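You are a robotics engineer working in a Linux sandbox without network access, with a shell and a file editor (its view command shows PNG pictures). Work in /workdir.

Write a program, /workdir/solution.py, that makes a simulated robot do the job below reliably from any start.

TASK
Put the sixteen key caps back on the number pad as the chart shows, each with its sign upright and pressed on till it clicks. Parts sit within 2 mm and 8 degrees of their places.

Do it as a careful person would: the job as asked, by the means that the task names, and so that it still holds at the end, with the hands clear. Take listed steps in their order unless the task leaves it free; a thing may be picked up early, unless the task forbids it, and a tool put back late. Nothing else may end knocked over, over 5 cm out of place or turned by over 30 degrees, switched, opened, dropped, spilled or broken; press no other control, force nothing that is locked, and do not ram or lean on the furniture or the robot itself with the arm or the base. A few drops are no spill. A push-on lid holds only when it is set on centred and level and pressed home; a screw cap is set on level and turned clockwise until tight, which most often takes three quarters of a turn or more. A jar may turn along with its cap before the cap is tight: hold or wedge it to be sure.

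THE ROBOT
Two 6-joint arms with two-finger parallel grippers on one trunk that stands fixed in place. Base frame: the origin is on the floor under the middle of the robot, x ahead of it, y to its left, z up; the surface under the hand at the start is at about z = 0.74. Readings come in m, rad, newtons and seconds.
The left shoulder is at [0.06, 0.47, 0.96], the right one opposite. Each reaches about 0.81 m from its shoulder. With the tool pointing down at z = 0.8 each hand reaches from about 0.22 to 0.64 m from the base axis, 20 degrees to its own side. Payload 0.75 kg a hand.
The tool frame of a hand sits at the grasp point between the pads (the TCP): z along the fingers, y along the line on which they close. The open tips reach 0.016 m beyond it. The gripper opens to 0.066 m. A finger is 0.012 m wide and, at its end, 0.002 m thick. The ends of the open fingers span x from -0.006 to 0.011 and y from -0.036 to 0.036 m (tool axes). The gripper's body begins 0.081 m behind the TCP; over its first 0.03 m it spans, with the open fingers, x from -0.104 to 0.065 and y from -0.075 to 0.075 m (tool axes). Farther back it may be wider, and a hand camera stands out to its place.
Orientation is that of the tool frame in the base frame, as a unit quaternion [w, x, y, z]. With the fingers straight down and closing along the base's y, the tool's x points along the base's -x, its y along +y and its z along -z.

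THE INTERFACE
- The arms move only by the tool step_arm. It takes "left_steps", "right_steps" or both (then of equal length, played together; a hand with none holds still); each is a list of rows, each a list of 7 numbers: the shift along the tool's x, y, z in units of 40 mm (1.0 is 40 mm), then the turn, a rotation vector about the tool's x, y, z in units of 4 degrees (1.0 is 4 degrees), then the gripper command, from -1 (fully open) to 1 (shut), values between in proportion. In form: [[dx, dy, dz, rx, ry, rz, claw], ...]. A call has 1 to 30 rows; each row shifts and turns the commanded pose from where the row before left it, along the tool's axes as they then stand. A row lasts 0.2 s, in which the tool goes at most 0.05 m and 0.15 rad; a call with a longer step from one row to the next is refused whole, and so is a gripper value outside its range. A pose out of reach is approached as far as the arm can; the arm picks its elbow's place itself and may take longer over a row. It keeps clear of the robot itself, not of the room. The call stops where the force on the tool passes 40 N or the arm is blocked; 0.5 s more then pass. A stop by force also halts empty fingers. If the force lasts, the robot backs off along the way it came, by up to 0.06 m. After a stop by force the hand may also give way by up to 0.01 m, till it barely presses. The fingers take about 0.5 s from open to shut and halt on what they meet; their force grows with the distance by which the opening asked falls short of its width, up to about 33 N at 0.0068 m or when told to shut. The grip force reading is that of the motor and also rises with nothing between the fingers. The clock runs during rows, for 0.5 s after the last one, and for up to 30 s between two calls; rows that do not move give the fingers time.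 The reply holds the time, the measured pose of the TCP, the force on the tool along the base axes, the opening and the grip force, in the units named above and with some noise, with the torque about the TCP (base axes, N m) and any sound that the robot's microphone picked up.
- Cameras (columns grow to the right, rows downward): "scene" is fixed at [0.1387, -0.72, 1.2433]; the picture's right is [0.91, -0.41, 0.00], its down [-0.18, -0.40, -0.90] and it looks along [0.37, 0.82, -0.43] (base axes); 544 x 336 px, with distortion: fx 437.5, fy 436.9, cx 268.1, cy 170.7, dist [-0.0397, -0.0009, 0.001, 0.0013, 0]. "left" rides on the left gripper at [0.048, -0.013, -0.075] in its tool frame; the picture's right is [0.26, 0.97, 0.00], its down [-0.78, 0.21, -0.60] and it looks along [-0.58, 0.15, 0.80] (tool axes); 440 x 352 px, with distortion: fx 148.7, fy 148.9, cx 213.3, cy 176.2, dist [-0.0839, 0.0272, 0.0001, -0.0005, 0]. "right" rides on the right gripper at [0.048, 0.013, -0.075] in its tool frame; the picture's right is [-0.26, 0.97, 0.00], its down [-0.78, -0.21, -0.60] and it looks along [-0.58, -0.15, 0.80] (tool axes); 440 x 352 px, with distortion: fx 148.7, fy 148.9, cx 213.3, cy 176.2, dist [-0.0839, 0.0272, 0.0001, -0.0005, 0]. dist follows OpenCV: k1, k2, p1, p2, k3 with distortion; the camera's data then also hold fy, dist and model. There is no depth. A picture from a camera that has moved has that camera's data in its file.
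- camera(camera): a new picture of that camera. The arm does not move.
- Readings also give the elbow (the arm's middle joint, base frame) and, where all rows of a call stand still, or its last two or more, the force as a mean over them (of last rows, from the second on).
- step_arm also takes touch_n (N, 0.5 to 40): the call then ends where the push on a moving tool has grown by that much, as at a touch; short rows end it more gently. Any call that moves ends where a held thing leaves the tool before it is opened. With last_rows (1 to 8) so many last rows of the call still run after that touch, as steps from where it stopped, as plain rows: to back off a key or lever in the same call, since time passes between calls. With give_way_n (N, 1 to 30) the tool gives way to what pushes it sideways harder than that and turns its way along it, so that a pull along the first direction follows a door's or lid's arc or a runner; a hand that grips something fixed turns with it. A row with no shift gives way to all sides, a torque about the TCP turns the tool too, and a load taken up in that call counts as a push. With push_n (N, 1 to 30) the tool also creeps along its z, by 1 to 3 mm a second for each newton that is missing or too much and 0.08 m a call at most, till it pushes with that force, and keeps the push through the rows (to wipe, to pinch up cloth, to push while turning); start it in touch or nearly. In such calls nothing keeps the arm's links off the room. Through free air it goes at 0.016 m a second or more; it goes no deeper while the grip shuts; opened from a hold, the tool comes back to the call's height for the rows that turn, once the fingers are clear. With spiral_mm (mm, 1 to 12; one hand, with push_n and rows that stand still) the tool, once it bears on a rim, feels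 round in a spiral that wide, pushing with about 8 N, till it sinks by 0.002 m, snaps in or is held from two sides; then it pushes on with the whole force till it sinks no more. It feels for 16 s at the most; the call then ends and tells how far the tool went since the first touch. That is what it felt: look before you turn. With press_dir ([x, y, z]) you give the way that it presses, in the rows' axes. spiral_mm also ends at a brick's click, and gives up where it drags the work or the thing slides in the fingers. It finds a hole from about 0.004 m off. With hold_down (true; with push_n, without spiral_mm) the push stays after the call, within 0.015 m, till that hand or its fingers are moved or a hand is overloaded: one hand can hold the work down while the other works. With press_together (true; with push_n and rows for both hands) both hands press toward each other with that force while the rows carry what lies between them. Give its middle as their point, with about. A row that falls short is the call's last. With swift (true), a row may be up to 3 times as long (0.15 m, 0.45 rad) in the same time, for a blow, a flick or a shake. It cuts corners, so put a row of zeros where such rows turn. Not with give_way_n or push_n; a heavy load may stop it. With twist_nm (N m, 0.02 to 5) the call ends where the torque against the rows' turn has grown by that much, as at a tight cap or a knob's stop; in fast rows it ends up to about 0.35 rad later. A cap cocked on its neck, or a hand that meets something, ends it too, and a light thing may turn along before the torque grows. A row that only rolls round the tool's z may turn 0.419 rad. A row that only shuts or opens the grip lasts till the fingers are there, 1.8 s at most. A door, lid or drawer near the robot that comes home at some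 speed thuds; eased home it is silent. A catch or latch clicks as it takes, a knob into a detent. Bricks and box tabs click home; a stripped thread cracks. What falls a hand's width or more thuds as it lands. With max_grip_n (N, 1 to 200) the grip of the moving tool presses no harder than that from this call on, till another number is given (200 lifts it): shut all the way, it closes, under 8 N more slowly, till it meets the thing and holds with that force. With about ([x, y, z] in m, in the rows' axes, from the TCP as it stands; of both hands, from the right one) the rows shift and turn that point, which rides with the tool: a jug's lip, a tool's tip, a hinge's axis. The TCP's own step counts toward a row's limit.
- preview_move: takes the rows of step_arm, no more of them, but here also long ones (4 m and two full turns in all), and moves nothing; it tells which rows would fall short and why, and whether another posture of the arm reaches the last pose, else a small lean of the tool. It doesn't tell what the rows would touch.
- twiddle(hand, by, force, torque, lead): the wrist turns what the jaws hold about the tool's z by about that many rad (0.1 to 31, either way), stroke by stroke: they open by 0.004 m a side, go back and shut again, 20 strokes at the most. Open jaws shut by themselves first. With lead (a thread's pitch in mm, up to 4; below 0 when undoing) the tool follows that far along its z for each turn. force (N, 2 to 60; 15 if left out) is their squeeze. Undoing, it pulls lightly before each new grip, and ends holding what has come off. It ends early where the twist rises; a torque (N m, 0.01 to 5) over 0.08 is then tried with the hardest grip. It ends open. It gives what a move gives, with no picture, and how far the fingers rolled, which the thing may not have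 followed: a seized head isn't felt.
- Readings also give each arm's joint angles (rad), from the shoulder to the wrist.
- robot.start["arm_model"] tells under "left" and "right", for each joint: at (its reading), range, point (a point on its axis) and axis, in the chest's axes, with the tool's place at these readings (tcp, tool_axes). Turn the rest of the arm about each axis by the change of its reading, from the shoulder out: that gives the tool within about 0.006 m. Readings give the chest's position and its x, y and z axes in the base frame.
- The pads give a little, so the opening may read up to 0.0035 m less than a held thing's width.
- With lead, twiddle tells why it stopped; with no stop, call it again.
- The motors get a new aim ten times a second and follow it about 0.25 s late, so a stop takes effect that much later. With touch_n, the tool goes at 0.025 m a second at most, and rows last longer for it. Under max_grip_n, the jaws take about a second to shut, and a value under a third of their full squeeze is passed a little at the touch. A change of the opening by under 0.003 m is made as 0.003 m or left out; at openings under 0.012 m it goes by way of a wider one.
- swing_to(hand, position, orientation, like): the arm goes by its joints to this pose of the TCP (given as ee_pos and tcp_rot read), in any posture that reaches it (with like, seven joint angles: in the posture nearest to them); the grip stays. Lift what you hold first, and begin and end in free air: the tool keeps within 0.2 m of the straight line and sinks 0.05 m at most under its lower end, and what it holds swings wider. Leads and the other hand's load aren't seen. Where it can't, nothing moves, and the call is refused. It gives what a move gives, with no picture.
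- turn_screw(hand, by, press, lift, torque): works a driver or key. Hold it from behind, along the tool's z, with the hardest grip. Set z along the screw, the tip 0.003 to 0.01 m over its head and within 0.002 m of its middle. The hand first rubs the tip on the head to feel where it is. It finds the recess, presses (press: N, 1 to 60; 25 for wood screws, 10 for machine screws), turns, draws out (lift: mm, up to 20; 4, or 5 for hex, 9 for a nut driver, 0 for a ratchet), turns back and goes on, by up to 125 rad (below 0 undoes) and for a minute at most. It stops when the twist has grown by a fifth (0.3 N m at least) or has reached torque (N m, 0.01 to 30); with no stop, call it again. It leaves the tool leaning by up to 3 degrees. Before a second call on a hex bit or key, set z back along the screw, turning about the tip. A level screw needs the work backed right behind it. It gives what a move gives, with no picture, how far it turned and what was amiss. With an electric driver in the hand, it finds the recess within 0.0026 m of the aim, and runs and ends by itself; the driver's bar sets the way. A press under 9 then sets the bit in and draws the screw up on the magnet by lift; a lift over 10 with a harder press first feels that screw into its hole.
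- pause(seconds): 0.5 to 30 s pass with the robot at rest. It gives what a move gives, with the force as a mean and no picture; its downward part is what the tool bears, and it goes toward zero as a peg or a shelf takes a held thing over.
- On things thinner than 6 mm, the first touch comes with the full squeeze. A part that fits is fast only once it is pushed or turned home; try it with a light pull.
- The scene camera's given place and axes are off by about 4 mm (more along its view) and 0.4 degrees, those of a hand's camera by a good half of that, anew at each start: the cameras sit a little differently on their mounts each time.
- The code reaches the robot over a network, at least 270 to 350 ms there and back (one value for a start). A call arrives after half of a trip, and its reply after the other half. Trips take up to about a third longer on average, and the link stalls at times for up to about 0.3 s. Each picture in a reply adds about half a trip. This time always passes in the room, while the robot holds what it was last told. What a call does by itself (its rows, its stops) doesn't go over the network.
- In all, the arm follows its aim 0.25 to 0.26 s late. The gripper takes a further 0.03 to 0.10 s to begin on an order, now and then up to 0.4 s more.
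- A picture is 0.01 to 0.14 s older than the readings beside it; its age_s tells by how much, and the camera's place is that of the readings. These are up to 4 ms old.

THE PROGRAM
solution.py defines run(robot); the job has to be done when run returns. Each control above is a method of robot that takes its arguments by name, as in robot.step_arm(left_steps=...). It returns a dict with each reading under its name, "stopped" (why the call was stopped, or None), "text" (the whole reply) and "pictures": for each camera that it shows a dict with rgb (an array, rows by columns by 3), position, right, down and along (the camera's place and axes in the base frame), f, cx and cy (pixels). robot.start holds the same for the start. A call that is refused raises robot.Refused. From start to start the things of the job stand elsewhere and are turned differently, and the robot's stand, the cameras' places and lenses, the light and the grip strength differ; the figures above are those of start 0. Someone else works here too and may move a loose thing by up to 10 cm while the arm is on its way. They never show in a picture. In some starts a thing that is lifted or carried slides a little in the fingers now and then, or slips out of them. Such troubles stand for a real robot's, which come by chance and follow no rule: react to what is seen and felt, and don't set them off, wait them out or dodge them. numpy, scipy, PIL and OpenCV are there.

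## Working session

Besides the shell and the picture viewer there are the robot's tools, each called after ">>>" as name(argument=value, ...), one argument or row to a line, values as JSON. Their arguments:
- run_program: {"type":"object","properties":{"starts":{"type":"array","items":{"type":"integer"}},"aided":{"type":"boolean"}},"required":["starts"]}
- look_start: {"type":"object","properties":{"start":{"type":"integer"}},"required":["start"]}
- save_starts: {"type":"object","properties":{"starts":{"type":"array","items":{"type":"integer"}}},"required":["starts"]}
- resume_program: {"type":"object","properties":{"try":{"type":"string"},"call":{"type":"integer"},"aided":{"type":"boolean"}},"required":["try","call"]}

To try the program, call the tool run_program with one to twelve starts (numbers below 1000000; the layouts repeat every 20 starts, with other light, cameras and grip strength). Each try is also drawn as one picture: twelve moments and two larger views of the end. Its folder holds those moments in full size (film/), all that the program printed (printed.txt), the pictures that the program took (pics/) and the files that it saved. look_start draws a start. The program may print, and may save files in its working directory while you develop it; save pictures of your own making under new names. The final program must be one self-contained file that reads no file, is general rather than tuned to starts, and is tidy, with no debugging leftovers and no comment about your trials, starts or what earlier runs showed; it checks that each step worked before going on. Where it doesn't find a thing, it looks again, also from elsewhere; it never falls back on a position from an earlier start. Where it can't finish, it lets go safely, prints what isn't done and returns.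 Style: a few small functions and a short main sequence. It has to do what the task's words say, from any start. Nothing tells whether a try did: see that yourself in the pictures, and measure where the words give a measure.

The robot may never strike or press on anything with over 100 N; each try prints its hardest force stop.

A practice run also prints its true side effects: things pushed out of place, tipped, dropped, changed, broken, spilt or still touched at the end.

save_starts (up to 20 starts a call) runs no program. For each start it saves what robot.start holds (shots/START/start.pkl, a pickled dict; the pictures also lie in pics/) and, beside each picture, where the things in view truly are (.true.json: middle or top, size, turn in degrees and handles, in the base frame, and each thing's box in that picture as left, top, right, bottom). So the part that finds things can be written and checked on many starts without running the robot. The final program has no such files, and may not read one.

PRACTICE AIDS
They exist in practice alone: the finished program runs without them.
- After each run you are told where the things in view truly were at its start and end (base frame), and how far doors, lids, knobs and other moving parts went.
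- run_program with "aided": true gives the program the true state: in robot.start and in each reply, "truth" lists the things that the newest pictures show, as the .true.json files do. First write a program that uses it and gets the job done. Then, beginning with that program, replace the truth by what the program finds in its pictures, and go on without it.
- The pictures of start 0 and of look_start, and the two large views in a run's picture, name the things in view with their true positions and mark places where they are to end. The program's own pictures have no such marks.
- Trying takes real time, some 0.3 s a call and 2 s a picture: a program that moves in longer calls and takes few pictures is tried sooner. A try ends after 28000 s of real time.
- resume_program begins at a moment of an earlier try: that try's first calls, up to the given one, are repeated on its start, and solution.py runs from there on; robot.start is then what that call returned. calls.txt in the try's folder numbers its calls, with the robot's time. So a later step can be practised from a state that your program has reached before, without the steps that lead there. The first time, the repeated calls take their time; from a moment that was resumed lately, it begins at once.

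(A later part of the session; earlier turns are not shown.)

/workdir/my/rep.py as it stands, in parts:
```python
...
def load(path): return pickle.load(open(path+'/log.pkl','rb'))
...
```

>>> run_program(
  starts=[43,44,45,46,47,48,49,50,51,52,53,54],
)

```text
start 43: the program ran to its end; ended at 832 s after 438 calls; force stops 0; side effects: none; picture: runs/032_start43/film.png
truly, at the start (base frame, m): key cap middle [0.582, 0.093, 0.753], turned -94.0 degrees; key cap middle [0.52, -0.192, 0.753], turned -85.0 degrees; key cap middle [0.452, 0.038, 0.753], turned -77.0 degrees; key cap middle [0.455, 0.092, 0.753], turned -85.0 degrees; key cap middle [0.454, -0.246, 0.753], turned -81.0 degrees; key cap middle [0.522, 0.143, 0.753], turned -85.0 degrees; key cap middle [0.521, 0.042, 0.753], turned -93.0 degrees; key cap middle [0.587, -0.191, 0.753], turned -100.0 degrees; key cap middle [0.452, 0.145, 0.753], turned -79.0 degrees; key cap middle [0.517, -0.247, 0.753], turned -94.0 degrees; key cap middle [0.457, -0.194, 0.753], turned -86.0 degrees; key cap middle [0.523, -0.142, 0.753], turned -79.0 degrees; key cap middle [0.453, -0.141, 0.753], turned -80.0 degrees; key cap middle [0.517, 0.096, 0.753], turned -90.0 degrees; key cap middle [0.584, 0.043, 0.753], turned -91.0 degrees; key cap middle [0.586, -0.142, 0.753], turned -96.0 degrees
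truly, at the end (base frame, m): key cap middle [0.559, -0.039, 0.773], turned -90.0 degrees; key cap middle [0.559, -0.058, 0.773], turned -91.0 degrees; key cap middle [0.559, -0.077, 0.773], turned -90.0 degrees; key cap middle [0.53, -0.077, 0.773], turned -90.0 degrees; key cap middle [0.54, -0.02, 0.773], turned -90.0 degrees; key cap middle [0.54, -0.039, 0.773], turned -91.0 degrees; key cap middle [0.54, -0.058, 0.773], turned -89.0 degrees; key cap middle [0.521, -0.02, 0.773], turned -90.0 degrees; key cap middle [0.521, -0.039, 0.773], turned -90.0 degrees; key cap middle [0.521, -0.058, 0.773], turned -89.0 degrees; key cap middle [0.502, -0.02, 0.773], turned -90.0 degrees; key cap middle [0.502, -0.039, 0.773], turned -90.0 degrees; key cap middle [0.502, -0.058, 0.773], turned -90.0 degrees; key cap middle [0.483, -0.029, 0.773], turned -91.0 degrees; key cap middle [0.483, -0.058, 0.773], turned -90.0 degrees; key cap middle [0.492, -0.077, 0.773], turned -89.0 degrees
Key 4: the cap does not click onto its stem
All sixteen caps have clicked on.
real 1643 cpu 77

start 44: the program ran to its end; ended at 802 s after 440 calls; force stops 0; side effects: none; picture: runs/032_start44/film.png
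truly, at the start (base frame, m): key cap middle [0.582, 0.093, 0.753], turned -94.0 degrees; key cap middle [0.52, -0.192, 0.753], turned -85.0 degrees; key cap middle [0.452, 0.038, 0.753], turned -77.0 degrees; key cap middle [0.455, 0.092, 0.753], turned -85.0 degrees; key cap middle [0.454, -0.246, 0.753], turned -81.0 degrees; key cap middle [0.522, 0.143, 0.753], turned -85.0 degrees; key cap middle [0.521, 0.042, 0.753], turned -93.0 degrees; key cap middle [0.587, -0.191, 0.753], turned -100.0 degrees; key cap middle [0.452, 0.145, 0.753], turned -79.0 degrees; key cap middle [0.517, -0.247, 0.753], turned -94.0 degrees; key cap middle [0.457, -0.194, 0.753], turned -86.0 degrees; key cap middle [0.523, -0.142, 0.753], turned -79.0 degrees; key cap middle [0.453, -0.141, 0.753], turned -80.0 degrees; key cap middle [0.517, 0.096, 0.753], turned -90.0 degrees; key cap middle [0.584, 0.043, 0.753], turned -91.0 degrees; key cap middle [0.586, -0.142, 0.753], turned -96.0 degrees
truly, at the end (base frame, m): key cap middle [0.56, -0.037, 0.773], turned -90.0 degrees; key cap middle [0.56, -0.057, 0.773], turned -90.0 degrees; key cap middle [0.56, -0.076, 0.773], turned -90.0 degrees; key cap middle [0.532, -0.076, 0.773], turned -90.0 degrees; key cap middle [0.541, -0.018, 0.773], turned -92.0 degrees; key cap middle [0.541, -0.037, 0.773], turned -90.0 degrees; key cap middle [0.541, -0.057, 0.773], turned -90.0 degrees; key cap middle [0.522, -0.018, 0.773], turned -90.0 degrees; key cap middle [0.522, -0.038, 0.773], turned -90.0 degrees; key cap middle [0.522, -0.057, 0.773], turned -90.0 degrees; key cap middle [0.503, -0.018, 0.773], turned -90.0 degrees; key cap middle [0.503, -0.038, 0.773], turned -91.0 degrees; key cap middle [0.503, -0.057, 0.773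], turned -89.0 degrees; key cap middle [0.484, -0.028, 0.773], turned -90.0 degrees; key cap middle [0.484, -0.057, 0.773], turned -90.0 degrees; key cap middle [0.494, -0.076, 0.773], turned -90.0 degrees
All sixteen caps have clicked on.
real 1579 cpu 63

start 45: the program ran to its end; ended at 794 s after 414 calls; force stops 0; side effects: none; picture: runs/032_start45/film.png
truly, at the start (base frame, m): key cap middle [0.582, 0.093, 0.753], turned -94.0 degrees; key cap middle [0.52, -0.192, 0.753], turned -85.0 degrees; key cap middle [0.452, 0.038, 0.753], turned -77.0 degrees; key cap middle [0.455, 0.092, 0.753], turned -85.0 degrees; key cap middle [0.454, -0.247, 0.753], turned -81.0 degrees; key cap middle [0.522, 0.143, 0.753], turned -85.0 degrees; key cap middle [0.521, 0.042, 0.753], turned -93.0 degrees; key cap middle [0.587, -0.191, 0.753], turned -100.0 degrees; key cap middle [0.452, 0.145, 0.753], turned -79.0 degrees; key cap middle [0.517, -0.247, 0.753], turned -94.0 degrees; key cap middle [0.457, -0.194, 0.753], turned -86.0 degrees; key cap middle [0.523, -0.142, 0.753], turned -79.0 degrees; key cap middle [0.453, -0.141, 0.753], turned -80.0 degrees; key cap middle [0.518, 0.096, 0.753], turned -90.0 degrees; key cap middle [0.584, 0.043, 0.753], turned -91.0 degrees; key cap middle [0.586, -0.142, 0.753], turned -96.0 degrees
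truly, at the end (base frame, m): key cap middle [0.56, -0.037, 0.773], turned -90.0 degrees; key cap middle [0.56, -0.057, 0.773], turned -90.0 degrees; key cap middle [0.56, -0.076, 0.773], turned -90.0 degrees; key cap middle [0.532, -0.076, 0.773], turned -90.0 degrees; key cap middle [0.541, -0.018, 0.773], turned -90.0 degrees; key cap middle [0.541, -0.037, 0.773], turned -90.0 degrees; key cap middle [0.541, -0.057, 0.773], turned -90.0 degrees; key cap middle [0.522, -0.018, 0.773], turned -90.0 degrees; key cap middle [0.522, -0.038, 0.773], turned -90.0 degrees; key cap middle [0.522, -0.057, 0.773], turned -90.0 degrees; key cap middle [0.503, -0.018, 0.773], turned -90.0 degrees; key cap middle [0.503, -0.038, 0.773], turned -90.0 degrees; key cap middle [0.503, -0.057, 0.773], turned -90.0 degrees; key cap middle [0.484, -0.028, 0.773], turned -90.0 degrees; key cap middle [0.484, -0.057, 0.773], turned -90.0 degrees; key cap middle [0.494, -0.076, 0.773], turned -90.0 degrees
All sixteen caps have clicked on.
real 1567 cpu 62

start 46: the program ran to its end; ended at 828 s after 459 calls; force stops 0; side effects: none; picture: runs/032_start46/film.png
truly, at the start (base frame, m): key cap middle [0.582, 0.093, 0.753], turned -94.0 degrees; key cap middle [0.52, -0.192, 0.753], turned -85.0 degrees; key cap middle [0.452, 0.038, 0.753], turned -77.0 degrees; key cap middle [0.455, 0.092, 0.753], turned -85.0 degrees; key cap middle [0.454, -0.247, 0.753], turned -81.0 degrees; key cap middle [0.522, 0.143, 0.753], turned -85.0 degrees; key cap middle [0.521, 0.042, 0.753], turned -93.0 degrees; key cap middle [0.587, -0.191, 0.753], turned -100.0 degrees; key cap middle [0.452, 0.145, 0.753], turned -79.0 degrees; key cap middle [0.517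, -0.247, 0.753], turned -94.0 degrees; key cap middle [0.457, -0.194, 0.753], turned -86.0 degrees; key cap middle [0.523, -0.142, 0.753], turned -79.0 degrees; key cap middle [0.453, -0.141, 0.753], turned -80.0 degrees; key cap middle [0.518, 0.096, 0.753], turned -90.0 degrees; key cap middle [0.584, 0.043, 0.753], turned -91.0 degrees; key cap middle [0.586, -0.142, 0.753], turned -96.0 degrees
truly, at the end (base frame, m): key cap middle [0.559, -0.039, 0.773], turned -90.0 degrees; key cap middle [0.559, -0.058, 0.773], turned -89.0 degrees; key cap middle [0.559, -0.077, 0.773], turned -90.0 degrees; key cap middle [0.531, -0.077, 0.773], turned -90.0 degrees; key cap middle [0.54, -0.02, 0.773], turned -90.0 degrees; key cap middle [0.54, -0.039, 0.773], turned -91.0 degrees; key cap middle [0.54, -0.058, 0.773], turned -90.0 degrees; key cap middle [0.521, -0.02, 0.773], turned -90.0 degrees; key cap middle [0.521, -0.039, 0.773], turned -90.0 degrees; key cap middle [0.521, -0.058, 0.773], turned -89.0 degrees; key cap middle [0.502, -0.02, 0.773], turned -89.0 degrees; key cap middle [0.502, -0.039, 0.773], turned -90.0 degrees; key cap middle [0.502, -0.058, 0.773], turned -90.0 degrees; key cap middle [0.483, -0.029, 0.773], turned -91.0 degrees; key cap middle [0.483, -0.058, 0.773], turned -89.0 degrees; key cap middle [0.493, -0.077, 0.773], turned -89.0 degrees
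Key Del: the cap does not click onto its stem
Key Del: the cap does not click onto its stem
All sixteen caps have clicked on.
real 1665 cpu 63

start 47: the program ran to its end; ended at 804 s after 461 calls; force stops 0; side effects: none; picture: runs/032_start47/film.png
truly, at the start (base frame, m): key cap middle [0.582, 0.093, 0.753], turned -94.0 degrees; key cap middle [0.52, -0.192, 0.753], turned -85.0 degrees; key cap middle [0.452, 0.038, 0.753], turned -77.0 degrees; key cap middle [0.455, 0.092, 0.753], turned -85.0 degrees; key cap middle [0.454, -0.247, 0.753], turned -81.0 degrees; key cap middle [0.522, 0.143, 0.753], turned -85.0 degrees; key cap middle [0.521, 0.042, 0.753], turned -93.0 degrees; key cap middle [0.587, -0.191, 0.753], turned -100.0 degrees; key cap middle [0.452, 0.145, 0.753], turned -79.0 degrees; key cap middle [0.517, -0.247, 0.753], turned -94.0 degrees; key cap middle [0.457, -0.194, 0.753], turned -86.0 degrees; key cap middle [0.523, -0.142, 0.753], turned -79.0 degrees; key cap middle [0.453, -0.141, 0.753], turned -80.0 degrees; key cap middle [0.518, 0.096, 0.753], turned -90.0 degrees; key cap middle [0.584, 0.043, 0.753], turned -91.0 degrees; key cap middle [0.586, -0.142, 0.753], turned -96.0 degrees
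truly, at the end (base frame, m): key cap middle [0.56, -0.039, 0.773], turned -88.0 degrees; key cap middle [0.56, -0.058, 0.773], turned -88.0 degrees; key cap middle [0.56, -0.077, 0.773], turned -89.0 degrees; key cap middle [0.531, -0.077, 0.773], turned -89.0 degrees; key cap middle [0.541, -0.02, 0.773], turned -88.0 degrees; key cap middle [0.541, -0.039, 0.773], turned -90.0 degrees; key cap middle [0.541, -0.058, 0.773], turned -89.0 degrees; key cap middle [0.522, -0.02, 0.773], turned -90.0 degrees; key cap middle [0.522, -0.039, 0.773], turned -90.0 degrees; key cap middle [0.522, -0.058, 0.773], turned -90.0 degrees; key cap middle [0.503, -0.02, 0.773], turned -88.0 degrees; key cap middle [0.503, -0.039, 0.773], turned -90.0 degrees; key cap middle [0.503, -0.058, 0.773], turned -89.0 degrees; key cap middle [0.484, -0.029, 0.773], turned -90.0 degrees; key cap middle [0.484, -0.058, 0.773], turned -89.0 degrees; key cap middle [0.493, -0.077, 0.773], turned -90.0 degrees
Key /: the cap does not click onto its stem
Key 6: the cap does not click onto its stem
All sixteen caps have clicked on.
real 1641 cpu 62

start 48: the program ran to its end; ended at 759 s after 428 calls; force stops 0; side effects: none; picture: runs/032_start48/film.png
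truly, at the start (base frame, m): key cap middle [0.582, 0.093, 0.753], turned -94.0 degrees; key cap middle [0.52, -0.192, 0.753], turned -85.0 degrees; key cap middle [0.452, 0.038, 0.753], turned -77.0 degrees; key cap middle [0.455, 0.092, 0.753], turned -85.0 degrees; key cap middle [0.454, -0.247, 0.753], turned -81.0 degrees; key cap middle [0.522, 0.143, 0.753], turned -85.0 degrees; key cap middle [0.521, 0.042, 0.753], turned -93.0 degrees; key cap middle [0.587, -0.191, 0.753], turned -100.0 degrees; key cap middle [0.452, 0.145, 0.753], turned -79.0 degrees; key cap middle [0.517, -0.247, 0.753], turned -94.0 degrees; key cap middle [0.457, -0.194, 0.753], turned -86.0 degrees; key cap middle [0.523, -0.142, 0.753], turned -79.0 degrees; key cap middle [0.453, -0.141, 0.753], turned -80.0 degrees; key cap middle [0.518, 0.096, 0.753], turned -90.0 degrees; key cap middle [0.584, 0.043, 0.753], turned -91.0 degrees; key cap middle [0.586, -0.142, 0.753], turned -96.0 degrees
truly, at the end (base frame, m): key cap middle [0.559, -0.04, 0.773], turned -90.0 degrees; key cap middle [0.559, -0.059, 0.773], turned -90.0 degrees; key cap middle [0.559, -0.078, 0.773], turned -90.0 degrees; key cap middle [0.53, -0.078, 0.773], turned -90.0 degrees; key cap middle [0.54, -0.021, 0.773], turned -90.0 degrees; key cap middle [0.54, -0.04, 0.773], turned -89.0 degrees; key cap middle [0.54, -0.059, 0.773], turned -89.0 degrees; key cap middle [0.521, -0.021, 0.773], turned -90.0 degrees; key cap middle [0.521, -0.04, 0.773], turned -90.0 degrees; key cap middle [0.521, -0.059, 0.773], turned -91.0 degrees; key cap middle [0.502, -0.021, 0.773], turned -89.0 degrees; key cap middle [0.502, -0.04, 0.773], turned -89.0 degrees; key cap middle [0.502, -0.059, 0.773],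 turned -89.0 degrees; key cap middle [0.483, -0.03, 0.773], turned -90.0 degrees; key cap middle [0.483, -0.059, 0.773], turned -91.0 degrees; key cap middle [0.492, -0.078, 0.773], turned -90.0 degrees
All sixteen caps have clicked on.
real 1509 cpu 62

start 49: the program ran to its end; ended at 753 s after 421 calls; force stops 0; side effects: none; picture: runs/032_start49/film.png
truly, at the start (base frame, m): key cap middle [0.582, 0.093, 0.753], turned -94.0 degrees; key cap middle [0.52, -0.192, 0.753], turned -85.0 degrees; key cap middle [0.452, 0.038, 0.753], turned -77.0 degrees; key cap middle [0.455, 0.092, 0.753], turned -85.0 degrees; key cap middle [0.454, -0.247, 0.753], turned -81.0 degrees; key cap middle [0.522, 0.143, 0.753], turned -85.0 degrees; key cap middle [0.521, 0.042, 0.753], turned -93.0 degrees; key cap middle [0.587, -0.191, 0.753], turned -100.0 degrees; key cap middle [0.452, 0.145, 0.753], turned -79.0 degrees; key cap middle [0.517, -0.247, 0.753], turned -94.0 degrees; key cap middle [0.457, -0.194, 0.753], turned -86.0 degrees; key cap middle [0.523, -0.142, 0.753], turned -79.0 degrees; key cap middle [0.453, -0.141, 0.753], turned -80.0 degrees; key cap middle [0.518, 0.096, 0.753], turned -90.0 degrees; key cap middle [0.584, 0.043, 0.753], turned -91.0 degrees; key cap middle [0.586, -0.142, 0.753], turned -96.0 degrees
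truly, at the end (base frame, m): key cap middle [0.559, -0.04, 0.773], turned -90.0 degrees; key cap middle [0.559, -0.059, 0.773], turned -89.0 degrees; key cap middle [0.559, -0.078, 0.773], turned -90.0 degrees; key cap middle [0.53, -0.078, 0.773], turned -90.0 degrees; key cap middle [0.54, -0.02, 0.773], turned -90.0 degrees; key cap middle [0.54, -0.04, 0.773], turned -90.0 degrees; key cap middle [0.54, -0.059, 0.773], turned -91.0 degrees; key cap middle [0.521, -0.02, 0.773], turned -91.0 degrees; key cap middle [0.521, -0.04, 0.773], turned -91.0 degrees; key cap middle [0.521, -0.059, 0.773], turned -90.0 degrees; key cap middle [0.502, -0.02, 0.773], turned -90.0 degrees; key cap middle [0.502, -0.04, 0.773], turned -90.0 degrees; key cap middle [0.501, -0.059, 0.773], turned -90.0 degrees; key cap middle [0.482, -0.03, 0.773], turned -90.0 degrees; key cap middle [0.482, -0.059, 0.773], turned -90.0 degrees; key cap middle [0.492, -0.078, 0.773], turned -90.0 degrees
All sixteen caps have clicked on.
real 1515 cpu 60

start 50: the program ran to its end; ended at 811 s after 446 calls; force stops 0; side effects: none; picture: runs/032_start50/film.png
truly, at the start (base frame, m): key cap middle [0.582, 0.093, 0.753], turned -94.0 degrees; key cap middle [0.52, -0.192, 0.753], turned -85.0 degrees; key cap middle [0.452, 0.038, 0.753], turned -77.0 degrees; key cap middle [0.455, 0.092, 0.753], turned -85.0 degrees; key cap middle [0.454, -0.247, 0.753], turned -81.0 degrees; key cap middle [0.522, 0.143, 0.753], turned -85.0 degrees; key cap middle [0.521, 0.042, 0.753], turned -93.0 degrees; key cap middle [0.587, -0.191, 0.753], turned -100.0 degrees; key cap middle [0.452, 0.145, 0.753], turned -79.0 degrees; key cap middle [0.517, -0.247,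 0.753], turned -94.0 degrees; key cap middle [0.457, -0.194, 0.753], turned -86.0 degrees; key cap middle [0.523, -0.142, 0.753], turned -79.0 degrees; key cap middle [0.453, -0.141, 0.753], turned -80.0 degrees; key cap middle [0.518, 0.096, 0.753], turned -90.0 degrees; key cap middle [0.584, 0.043, 0.753], turned -91.0 degrees; key cap middle [0.586, -0.142, 0.753], turned -96.0 degrees
truly, at the end (base frame, m): key cap middle [0.555, -0.035, 0.773], turned -89.0 degrees; key cap middle [0.555, -0.054, 0.773], turned -91.0 degrees; key cap middle [0.555, -0.073, 0.773], turned -90.0 degrees; key cap middle [0.526, -0.073, 0.773], turned -90.0 degrees; key cap middle [0.536, -0.016, 0.773], turned -90.0 degrees; key cap middle [0.536, -0.035, 0.773], turned -90.0 degrees; key cap middle [0.536, -0.054, 0.773], turned -90.0 degrees; key cap middle [0.517, -0.016, 0.773], turned -87.0 degrees; key cap middle [0.517, -0.035, 0.773], turned -91.0 degrees; key cap middle [0.517, -0.054, 0.773], turned -90.0 degrees; key cap middle [0.498, -0.016, 0.773], turned -91.0 degrees; key cap middle [0.498, -0.035, 0.773], turned -90.0 degrees; key cap middle [0.498, -0.054, 0.773], turned -89.0 degrees; key cap middle [0.479, -0.025, 0.773], turned -90.0 degrees; key cap middle [0.478, -0.054, 0.773], turned -90.0 degrees; key cap middle [0.488, -0.073, 0.773], turned -90.0 degrees
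All sixteen caps have clicked on.
real 1613 cpu 62

start 51: the program ran to its end; ended at 780 s after 410 calls; force stops 0; side effects: none; picture: runs/032_start51/film.png
truly, at the start (base frame, m): key cap middle [0.582, 0.093, 0.753], turned -94.0 degrees; key cap middle [0.52, -0.192, 0.753], turned -85.0 degrees; key cap middle [0.452, 0.038, 0.753], turned -77.0 degrees; key cap middle [0.455, 0.092, 0.753], turned -85.0 degrees; key cap middle [0.454, -0.247, 0.753], turned -81.0 degrees; key cap middle [0.522, 0.143, 0.753], turned -85.0 degrees; key cap middle [0.521, 0.042, 0.753], turned -93.0 degrees; key cap middle [0.587, -0.191, 0.753], turned -100.0 degrees; key cap middle [0.452, 0.145, 0.753], turned -79.0 degrees; key cap middle [0.517, -0.247, 0.753], turned -94.0 degrees; key cap middle [0.457, -0.194, 0.753], turned -86.0 degrees; key cap middle [0.523, -0.142, 0.753], turned -79.0 degrees; key cap middle [0.453, -0.141, 0.753], turned -80.0 degrees; key cap middle [0.518, 0.096, 0.753], turned -90.0 degrees; key cap middle [0.584, 0.043, 0.753], turned -91.0 degrees; key cap middle [0.586, -0.142, 0.753], turned -96.0 degrees
truly, at the end (base frame, m): key cap middle [0.56, -0.038, 0.773], turned -90.0 degrees; key cap middle [0.56, -0.057, 0.773], turned -90.0 degrees; key cap middle [0.56, -0.076, 0.773], turned -90.0 degrees; key cap middle [0.531, -0.076, 0.773], turned -90.0 degrees; key cap middle [0.541, -0.019, 0.773], turned -90.0 degrees; key cap middle [0.541, -0.038, 0.773], turned -90.0 degrees; key cap middle [0.541, -0.057, 0.773], turned -89.0 degrees; key cap middle [0.522, -0.019, 0.773], turned -90.0 degrees; key cap middle [0.522, -0.038, 0.773], turned -90.0 degrees; key cap middle [0.522, -0.057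, 0.773], turned -90.0 degrees; key cap middle [0.503, -0.019, 0.773], turned -89.0 degrees; key cap middle [0.503, -0.038, 0.773], turned -90.0 degrees; key cap middle [0.503, -0.057, 0.773], turned -89.0 degrees; key cap middle [0.484, -0.029, 0.773], turned -90.0 degrees; key cap middle [0.484, -0.057, 0.773], turned -89.0 degrees; key cap middle [0.493, -0.076, 0.773], turned -90.0 degrees
All sixteen caps have clicked on.
real 1548 cpu 64

start 52: the program ran to its end; ended at 747 s after 417 calls; force stops 0; side effects: none; picture: runs/032_start52/film.png
truly, at the start (base frame, m): key cap middle [0.582, 0.093, 0.753], turned -94.0 degrees; key cap middle [0.52, -0.192, 0.753], turned -85.0 degrees; key cap middle [0.452, 0.038, 0.753], turned -77.0 degrees; key cap middle [0.455, 0.092, 0.753], turned -85.0 degrees; key cap middle [0.454, -0.247, 0.753], turned -81.0 degrees; key cap middle [0.522, 0.143, 0.753], turned -85.0 degrees; key cap middle [0.521, 0.042, 0.753], turned -93.0 degrees; key cap middle [0.587, -0.191, 0.753], turned -100.0 degrees; key cap middle [0.452, 0.145, 0.753], turned -79.0 degrees; key cap middle [0.517, -0.247, 0.753], turned -94.0 degrees; key cap middle [0.457, -0.194, 0.753], turned -86.0 degrees; key cap middle [0.523, -0.142, 0.753], turned -79.0 degrees; key cap middle [0.453, -0.141, 0.753], turned -80.0 degrees; key cap middle [0.518, 0.096, 0.753], turned -90.0 degrees; key cap middle [0.584, 0.043, 0.753], turned -91.0 degrees; key cap middle [0.586, -0.142, 0.753], turned -96.0 degrees
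truly, at the end (base frame, m): key cap middle [0.56, -0.039, 0.773], turned -91.0 degrees; key cap middle [0.559, -0.058, 0.773], turned -91.0 degrees; key cap middle [0.559, -0.077, 0.773], turned -90.0 degrees; key cap middle [0.531, -0.077, 0.773], turned -90.0 degrees; key cap middle [0.54, -0.019, 0.773], turned -90.0 degrees; key cap middle [0.54, -0.039, 0.773], turned -90.0 degrees; key cap middle [0.54, -0.058, 0.773], turned -90.0 degrees; key cap middle [0.521, -0.019, 0.773], turned -90.0 degrees; key cap middle [0.521, -0.038, 0.773], turned -90.0 degrees; key cap middle [0.521, -0.058, 0.773], turned -90.0 degrees; key cap middle [0.502, -0.019, 0.773], turned -90.0 degrees; key cap middle [0.502, -0.038, 0.773], turned -90.0 degrees; key cap middle [0.502, -0.058, 0.773], turned -89.0 degrees; key cap middle [0.483, -0.029, 0.773], turned -90.0 degrees; key cap middle [0.483, -0.057, 0.773], turned -90.0 degrees; key cap middle [0.493, -0.077, 0.773], turned -90.0 degrees
All sixteen caps have clicked on.
real 1502 cpu 60

start 53: the program ran to its end; ended at 754 s after 425 calls; force stops 0; side effects: none; picture: runs/032_start53/film.png
truly, at the start (base frame, m): key cap middle [0.582, 0.093, 0.753], turned -94.0 degrees; key cap middle [0.52, -0.192, 0.753], turned -85.0 degrees; key cap middle [0.452, 0.038, 0.753], turned -77.0 degrees; key cap middle [0.455, 0.092, 0.753], turned -85.0 degrees; key cap middle [0.454, -0.247, 0.753], turned -81.0 degrees; key cap middle [0.522, 0.143, 0.753], turned -85.0 degrees; key cap middle [0.521, 0.042, 0.753], turned -93.0 degrees; key cap middle [0.587, -0.191, 0.753], turned -100.0 degrees; key cap middle [0.452, 0.145, 0.753], turned -79.0 degrees; key cap middle [0.517,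 -0.247, 0.753], turned -94.0 degrees; key cap middle [0.457, -0.194, 0.753], turned -86.0 degrees; key cap middle [0.523, -0.142, 0.753], turned -79.0 degrees; key cap middle [0.453, -0.141, 0.753], turned -80.0 degrees; key cap middle [0.518, 0.096, 0.753], turned -90.0 degrees; key cap middle [0.584, 0.043, 0.753], turned -91.0 degrees; key cap middle [0.586, -0.142, 0.753], turned -96.0 degrees
truly, at the end (base frame, m): key cap middle [0.559, -0.039, 0.773], turned -90.0 degrees; key cap middle [0.559, -0.058, 0.773], turned -90.0 degrees; key cap middle [0.559, -0.077, 0.773], turned -90.0 degrees; key cap middle [0.531, -0.077, 0.773], turned -90.0 degrees; key cap middle [0.54, -0.02, 0.773], turned -91.0 degrees; key cap middle [0.54, -0.039, 0.773], turned -90.0 degrees; key cap middle [0.54, -0.058, 0.773], turned -90.0 degrees; key cap middle [0.521, -0.02, 0.773], turned -88.0 degrees; key cap middle [0.521, -0.039, 0.773], turned -90.0 degrees; key cap middle [0.521, -0.058, 0.773], turned -90.0 degrees; key cap middle [0.502, -0.02, 0.773], turned -89.0 degrees; key cap middle [0.502, -0.039, 0.773], turned -90.0 degrees; key cap middle [0.502, -0.058, 0.773], turned -89.0 degrees; key cap middle [0.483, -0.029, 0.773], turned -90.0 degrees; key cap middle [0.483, -0.058, 0.773], turned -90.0 degrees; key cap middle [0.493, -0.077, 0.773], turned -90.0 degrees
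Key 7: the cap has shifted in the fingers
All sixteen caps have clicked on.
real 1480 cpu 64

start 54: the program ran to its end; ended at 853 s after 466 calls; force stops 0; side effects: none; picture: runs/032_start54/film.png
truly, at the start (base frame, m): key cap middle [0.582, 0.093, 0.753], turned -94.0 degrees; key cap middle [0.52, -0.192, 0.753], turned -85.0 degrees; key cap middle [0.452, 0.038, 0.753], turned -77.0 degrees; key cap middle [0.455, 0.092, 0.753], turned -85.0 degrees; key cap middle [0.454, -0.247, 0.753], turned -81.0 degrees; key cap middle [0.522, 0.143, 0.753], turned -85.0 degrees; key cap middle [0.521, 0.042, 0.753], turned -93.0 degrees; key cap middle [0.587, -0.191, 0.753], turned -100.0 degrees; key cap middle [0.452, 0.145, 0.753], turned -79.0 degrees; key cap middle [0.517, -0.247, 0.753], turned -94.0 degrees; key cap middle [0.457, -0.194, 0.753], turned -86.0 degrees; key cap middle [0.523, -0.142, 0.753], turned -79.0 degrees; key cap middle [0.453, -0.141, 0.753], turned -80.0 degrees; key cap middle [0.518, 0.096, 0.753], turned -90.0 degrees; key cap middle [0.584, 0.043, 0.753], turned -91.0 degrees; key cap middle [0.586, -0.142, 0.753], turned -96.0 degrees
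truly, at the end (base frame, m): key cap middle [0.558, -0.04, 0.773], turned -89.0 degrees; key cap middle [0.558, -0.059, 0.773], turned -90.0 degrees; key cap middle [0.558, -0.078, 0.773], turned -90.0 degrees; key cap middle [0.529, -0.078, 0.773], turned -91.0 degrees; key cap middle [0.539, -0.021, 0.773], turned -90.0 degrees; key cap middle [0.539, -0.04, 0.773], turned -89.0 degrees; key cap middle [0.539, -0.059, 0.773], turned -90.0 degrees; key cap middle [0.52, -0.021, 0.773], turned -89.0 degrees; key cap middle [0.52, -0.04, 0.773], turned -90.0 degrees; key cap middle [0.52, -0.059, 0.773], turned -89.0 degrees; key cap middle [0.501, -0.021, 0.773], turned -90.0 degrees; key cap middle [0.501, -0.04, 0.773], turned -91.0 degrees; key cap middle [0.501, -0.059, 0.773], turned -89.0 degrees; key cap middle [0.482, -0.03, 0.773], turned -90.0 degrees; key cap middle [0.482, -0.059, 0.773], turned -89.0 degrees; key cap middle [0.491, -0.078, 0.773], turned -90.0 degrees
Key Del: the cap does not click onto its stem
All sixteen caps have clicked on.
real 1674 cpu 66
```

View /workdir/runs/032_start50/film.png

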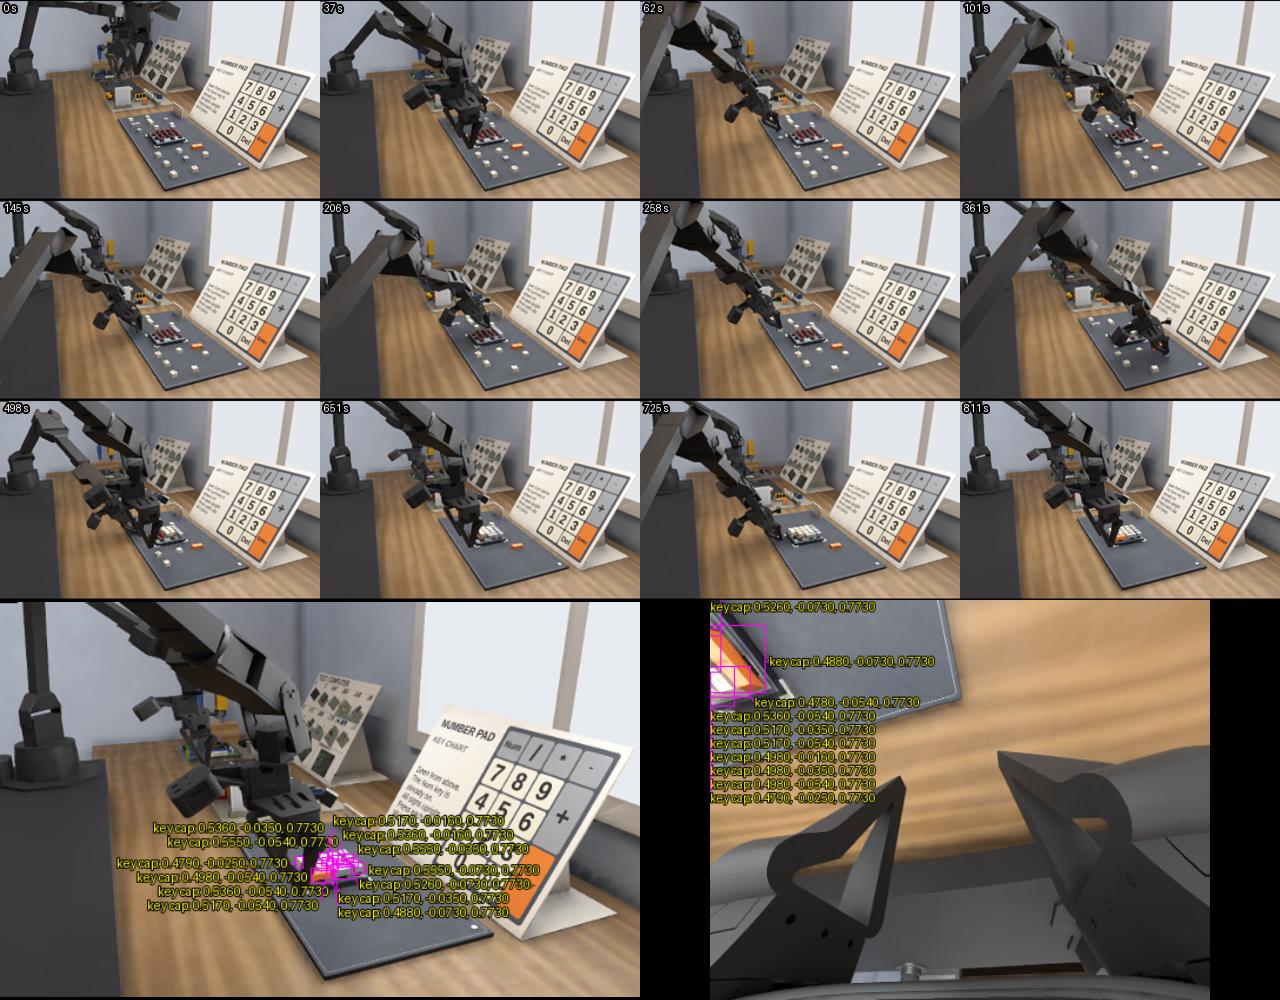

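```bash
cd /workdir; for s in 43 46 47 54; do echo == $s; grep -B7 -A3 "TROUBLE" runs/032_start$s/notes.txt | cut -c1-200; done
```

```text
== 43
[170] shut opening=14.4 before=[0.68 0.4  0.19] tip=[ 0.66 -0.07  0.48] width=18.0
[172] held ahead=-1.22 score=0.9200000166893005 opening=14.4
[175] held ahead=0.0 score=0.9300000071525574 opening=13.3
[176] land 4 at=[ 0.5   0.07 32.98] F=4.3
[177] REPLY step_arm None stopped in row 2 (right hand): the held thing left the tool; the commanded pose is now the measured one
[177] harder
[179] pressed 4 at=[ 6.44 -4.65 32.04] F=2.3 clicked=False
[179] TROUBLE 4 the cap does not click onto its stem
[190] examine 4 centre=[ 6.44 24.47] at=[-0.18 28.69 26.21] tilt=1.92 rating=63.69
[190] seated 4 d=[ 0.25  0.51  0.02  0.02 -0.03  1.1 ] fit=1.0 score=[0.96 0.6  0.52 0.56]
[199] home 4 clicked=True
== 46
[377] touch tip=[-84.14  28.3    1.51] F=13.6
[383] shut opening=14.8 before=[-0.    1.26 -0.19] tip=[0.22 0.91 0.35] width=18.0
[385] held ahead=-1.11 score=0.8799999952316284 opening=14.8
[388] held ahead=-0.11 score=0.8899999856948853 opening=14.0
[389] land Del at=[ 0.38  0.09 33.72] F=4.5
[390] harder
[392] pressed Del at=[ 1.06  0.31 31.02] F=1.8 clicked=False
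[392] TROUBLE Del the cap does not click onto its stem
[394] down at=[ 1.22 -0.42  1.34  0.25 -0.37 -0.13] F=5.7 opening=14.4
[400] cap Del d=[-0.55  0.05  0.    0.    0.    1.57] at=[-84.09  25.31  10.     0.     0.     0.24] fit=0.92 score=[0.91 0.09 0.75 0.04] arm=right spot=None
[401] touch tip=[-82.5   27.05   2.09] F=6.4
[403] shut opening=14.8 before=[ 0.4  -1.19  0.29] tip=[ 0.2  -1.73  0.35] width=18.0
[405] held ahead=-0.89 score=0.8899999856948853 opening=14.8
[408] held ahead=-0.11 score=0.8899999856948853 opening=14.0
[409] land Del at=[-0.17 -0.02 33.21] F=1.4
[410] harder
[412] pressed Del at=[ 0.73  0.07 30.84] F=0.8 clicked=False
[412] TROUBLE Del the cap does not click onto its stem
[414] down at=[ 1.81 -1.23  1.04  0.05 -0.45 -0.37] F=8.2 opening=14.4
[420] cap Del d=[-0.22  0.36  0.    0.    0.    0.72] at=[-83.27  24.46  10.     0.     0.     0.48] fit=0.88 score=[0.95 0.04 0.79 0.02] arm=right spot=None
[421] touch tip=[-83.69  25.58   1.86] F=7.2
== 47
[36] touch tip=[-86.87  27.41   1.39] F=9.4
[39] shut opening=14.9 before=[ 0.88 -0.09  0.04] tip=[ 1.6  -0.35  0.02] width=18.0
[41] held ahead=-0.22 score=0.8799999952316284 opening=14.9
[44] held ahead=-0.22 score=0.8399999737739563 opening=14.2
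[45] land / at=[ 0.32  1.54 33.04] F=1.4
[46] harder
[48] pressed / at=[-0.25 -0.04 29.18] F=1.4 clicked=False
[48] TROUBLE / the cap does not click onto its stem
[50] down at=[ 1.48  1.04 -0.27  0.16 -0.07 -0.05] F=5.9 opening=14.7
[56] cap / d=[ 0.03 -0.15  0.    0.    0.   -1.5 ] at=[-82.22  24.99  10.     0.     0.    -0.53] fit=0.82 score=[0.98 0.16 0.98 0.16] arm=right spot=None
[57] touch tip=[-82.21  25.95   0.69] F=7.4
--
[263] touch tip=[  -0.43 -193.34    1.56] F=4.9
[268] shut opening=14.6 before=[0.54 1.71 0.11] tip=[1.76 3.03 0.95] width=18.0
[270] held ahead=-0.67 score=0.949999988079071 opening=14.6
[273] held ahead=0.0 score=0.9300000071525574 opening=13.8
[274] land 6 at=[ 0.03  0.46 33.68] F=4.5
[275] harder
[277] pressed 6 at=[ 1.71  1.06 31.49] F=2.7 clicked=False
[277] TROUBLE 6 the cap does not click onto its stem
[279] down at=[ 0.25 -0.21  2.24 -0.08 -0.31  0.14] F=6.1 opening=14.2
[285] cap 6 d=[-0.77 -0.04  0.    0.    0.    1.02] at=[-84.99  24.17  10.     0.     0.     0.87] fit=0.8 score=[0.95 0.44 0.84 0.45] arm=right spot=None
[286] touch tip=[-85.61  26.47   2.19] F=9.0
== 54
[412] touch tip=[-86.48  25.68   0.58] F=8.3
[414] shut opening=14.7 before=[-1.55  0.11  0.49] tip=[-1.69  0.07 -0.04] width=18.0
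[416] held ahead=-0.22 score=0.800000011920929 opening=14.7
[419] held ahead=-0.89 score=0.7799999713897705 opening=14.1
[420] land Del at=[-1.14  0.37 31.66] F=5.6
[421] harder
[423] pressed Del at=[-2.91 -0.61 29.74] F=-0.4 clicked=False
[423] TROUBLE Del the cap does not click onto its stem
[425] down at=[ 1.82 -0.71  0.35  0.14 -0.22  0.02] F=6.2 opening=14.7
[431] cap Del d=[-0.07 -0.01  0.    0.    0.    1.37] at=[-81.53  25.55  10.     0.     0.     1.47] fit=0.93 score=[ 0.93 -0.01  0.68 -0.02] arm=right spot=None
[432] touch tip=[-81.19  26.38   1.26] F=6.3
```

```bash
cd /workdir/my; cat > t50.py <<'E'
from rep import *
for path in sys.argv[1:]:
    L=load(path); n=0; last=None; out=[]
    for e in L:
        n+=e[0] in('camera','step_arm','swing_to','pause')
        if e[0]=='note':
            if e[1][0] in('land','pressed','touch','down','shut'): last=(e[1],e[2])
            if e[1][0]=='pad' and 'd' in e[2] and last and norm(e[2]['d'][:2])>1.8: out.append(f"  {n} {last[0]} d={np.round(e[2]['d'],1)} fit={e[2]['fit']:.2f}")
    print(path[-11:],len(out)); print('\n'.join(out[:12]))
E
python t50.py ../runs/032_start50 ../runs/032_start44 ../runs/032_start45; grep -E "land|pressed|touch|down" ../runs/032_start50/notes.txt | cut -c1-120; ls ../shots/* | head -20
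```

```text
032_start50 3
  378 ('pressed', '0') d=[-4.1  5.1 -0.7 -0.1 -0.5 -0.4] fit=0.93
  380 ('pressed', '0') d=[-0.1  2.5  1.3 -0.4 -1.  -0. ] fit=0.96
  391 ('down',) d=[-4.   4.8 -0.6 -0.3 -0.4 -0.5] fit=0.86
032_start44 1
  389 ('pressed', '0') d=[ 1.4 -1.8 -1.2 -1.1  1.4 -0.6] fit=0.80
032_start45 1
  359 ('pressed', '0') d=[ 1.9 -2.3  0.2 -1.2  1.2 -0.4] fit=0.84
[22] down at=[ 2.16  1.15 -0.2  -0.11 -0.15  0.3 ] F=4.0 opening=16.3
[30] touch tip=[-83.94  28.6   -0.11] F=3.6
[43] land / at=[ 1.23  3.5  39.27] F=7.8
[47] land / at=[-0.4   0.51 32.02] F=3.0
[49] pressed / at=[-1.48 -0.89 29.26] F=-0.7 clicked=True
[56] touch tip=[   1.26 -140.71   -0.24] F=7.6
[69] land * at=[-1.09 -0.44 30.97] F=1.9
[71] pressed * at=[-0.12  0.11 29.62] F=0.2 clicked=True
[78] touch tip=[-67.21  88.12   0.1 ] F=5.9
[87] land - at=[ 1.27  1.57 34.38] F=3.4
[97] land - at=[ 0.2   0.08 32.95] F=3.4
[99] pressed - at=[-0.94 -0.76 30.49] F=-1.5 clicked=True
[106] touch tip=[ -65.04 -194.33    0.51] F=4.4
[116] land 7 at=[ 1.06  0.81 33.26] F=5.0
[118] pressed 7 at=[-0.17 -0.35 30.97] F=-0.7 clicked=True
[129] down at=[-1.63  0.48 -0.83 -0.1  -0.45  0.03] F=6.3 opening=16.2
[137] touch tip=[-85.58  25.45  -0.19] F=5.6
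[146] land 8 at=[ 1.35  1.5  33.85] F=1.7
[151] land 8 at=[-0.18  0.92 32.87] F=4.5
[153] pressed 8 at=[-0.51 -0.46 29.42] F=-1.9 clicked=True
[166] down at=[-0.07 -0.46 -0.07 -0.13 -0.05  0.28] F=5.5 opening=16.5
[174] touch tip=[-85.5   24.93   0.05] F=6.0
[183] land 9 at=[ 0.67  0.42 33.56] F=3.3
[185] pressed 9 at=[-0.41 -0.42 30.61] F=-2.0 clicked=True
[192] touch tip=[  68.   -139.08    0.4 ] F=4.4
[204] land 4 at=[ 0.04 -0.17 32.34] F=3.8
[206] pressed 4 at=[-0.13 -0.28 30.13] F=-0.1 clicked=True
[218] down at=[ 0.95 -0.84 -0.83 -0.26 -0.12  0.06] F=2.0 opening=16.5
[226] touch tip=[-84.87  25.67   0.52] F=6.1
[235] land 5 at=[-0.01  0.17 32.63] F=4.1
[237] pressed 5 at=[ 0.02 -0.11 30.68] F=-2.0 clicked=True
[244] touch tip=[  -2.41 -194.52    0.99] F=5.6
[254] land 6 at=[ 0.22 -0.26 32.9 ] F=3.3
[256] pressed 6 at=[-0.64 -0.37 30.41] F=-2.3 clicked=True
[268] down at=[-0.42  0.3  -0.2   0.1  -0.09  0.26] F=5.8 opening=16.3
[276] touch tip=[-84.09  76.75   0.38] F=5.0
[285] land + at=[ 0.39  0.98 33.98] F=4.8
[287] pressed + at=[-1.09 -0.6  30.59] F=-2.6 clicked=True
[294] touch tip=[ -62.1  -139.71    1.02] F=6.4
[308] land 1 at=[-0.21  1.77 34.7 ] F=4.5
[310] pressed 1 at=[-0.06 -0.37 31.08] F=-1.7 clicked=True
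[317] touch tip=[  2.33 -88.9    0.73] F=2.2
[328] land 2 at=[ 0.58  0.22 31.31] F=2.6
[330] pressed 2 at=[ 0.43 -0.03 30.08] F=0.1 clicked=True
[337] touch tip=[-66.55 -86.8    1.22] F=4.2
[350] land 3 at=[ 0.34  1.8  36.26] F=2.1
[354] land 3 at=[-0.11 -0.19 31.49] F=2.0
[356] pressed 3 at=[-0.55 -0.25 30.65] F=-2.9 clicked=True
[364] touch tip=[ -2.83 143.56   2.75] F=12.2
[372] land 0 at=[-0.29  0.36 30.5 ] F=5.6
[374] pressed 0 at=[-4.81  5.55 30.46] F=0.3 clicked=True
[384] down at=[ 2.94  0.82 -0.52 -0.35 -0.32  0.38] F=4.7 opening=17.0
[392] touch tip=[-84.78  27.6    1.7 ] F=8.8
[401] land Del at=[ 1.11  0.9  33.94] F=3.3
[403] pressed Del at=[-0.2  -0.66 30.39] F=-2.4 clicked=True
[410] touch tip=[ 66.04 -90.03   1.07] F=7.1
[433] land Enter at=[ 0.7   1.67 34.21] F=3.4
[435] pressed Enter at=[-0.61 -0.08 30.31] F=-0.8 clicked=True
../shots/0:
pics
start.pkl

../shots/1:
pics
start.pkl

../shots/10:
pics
start.pkl

../shots/11:
pics
start.pkl

../shots/12:
pics
start.pkl
```

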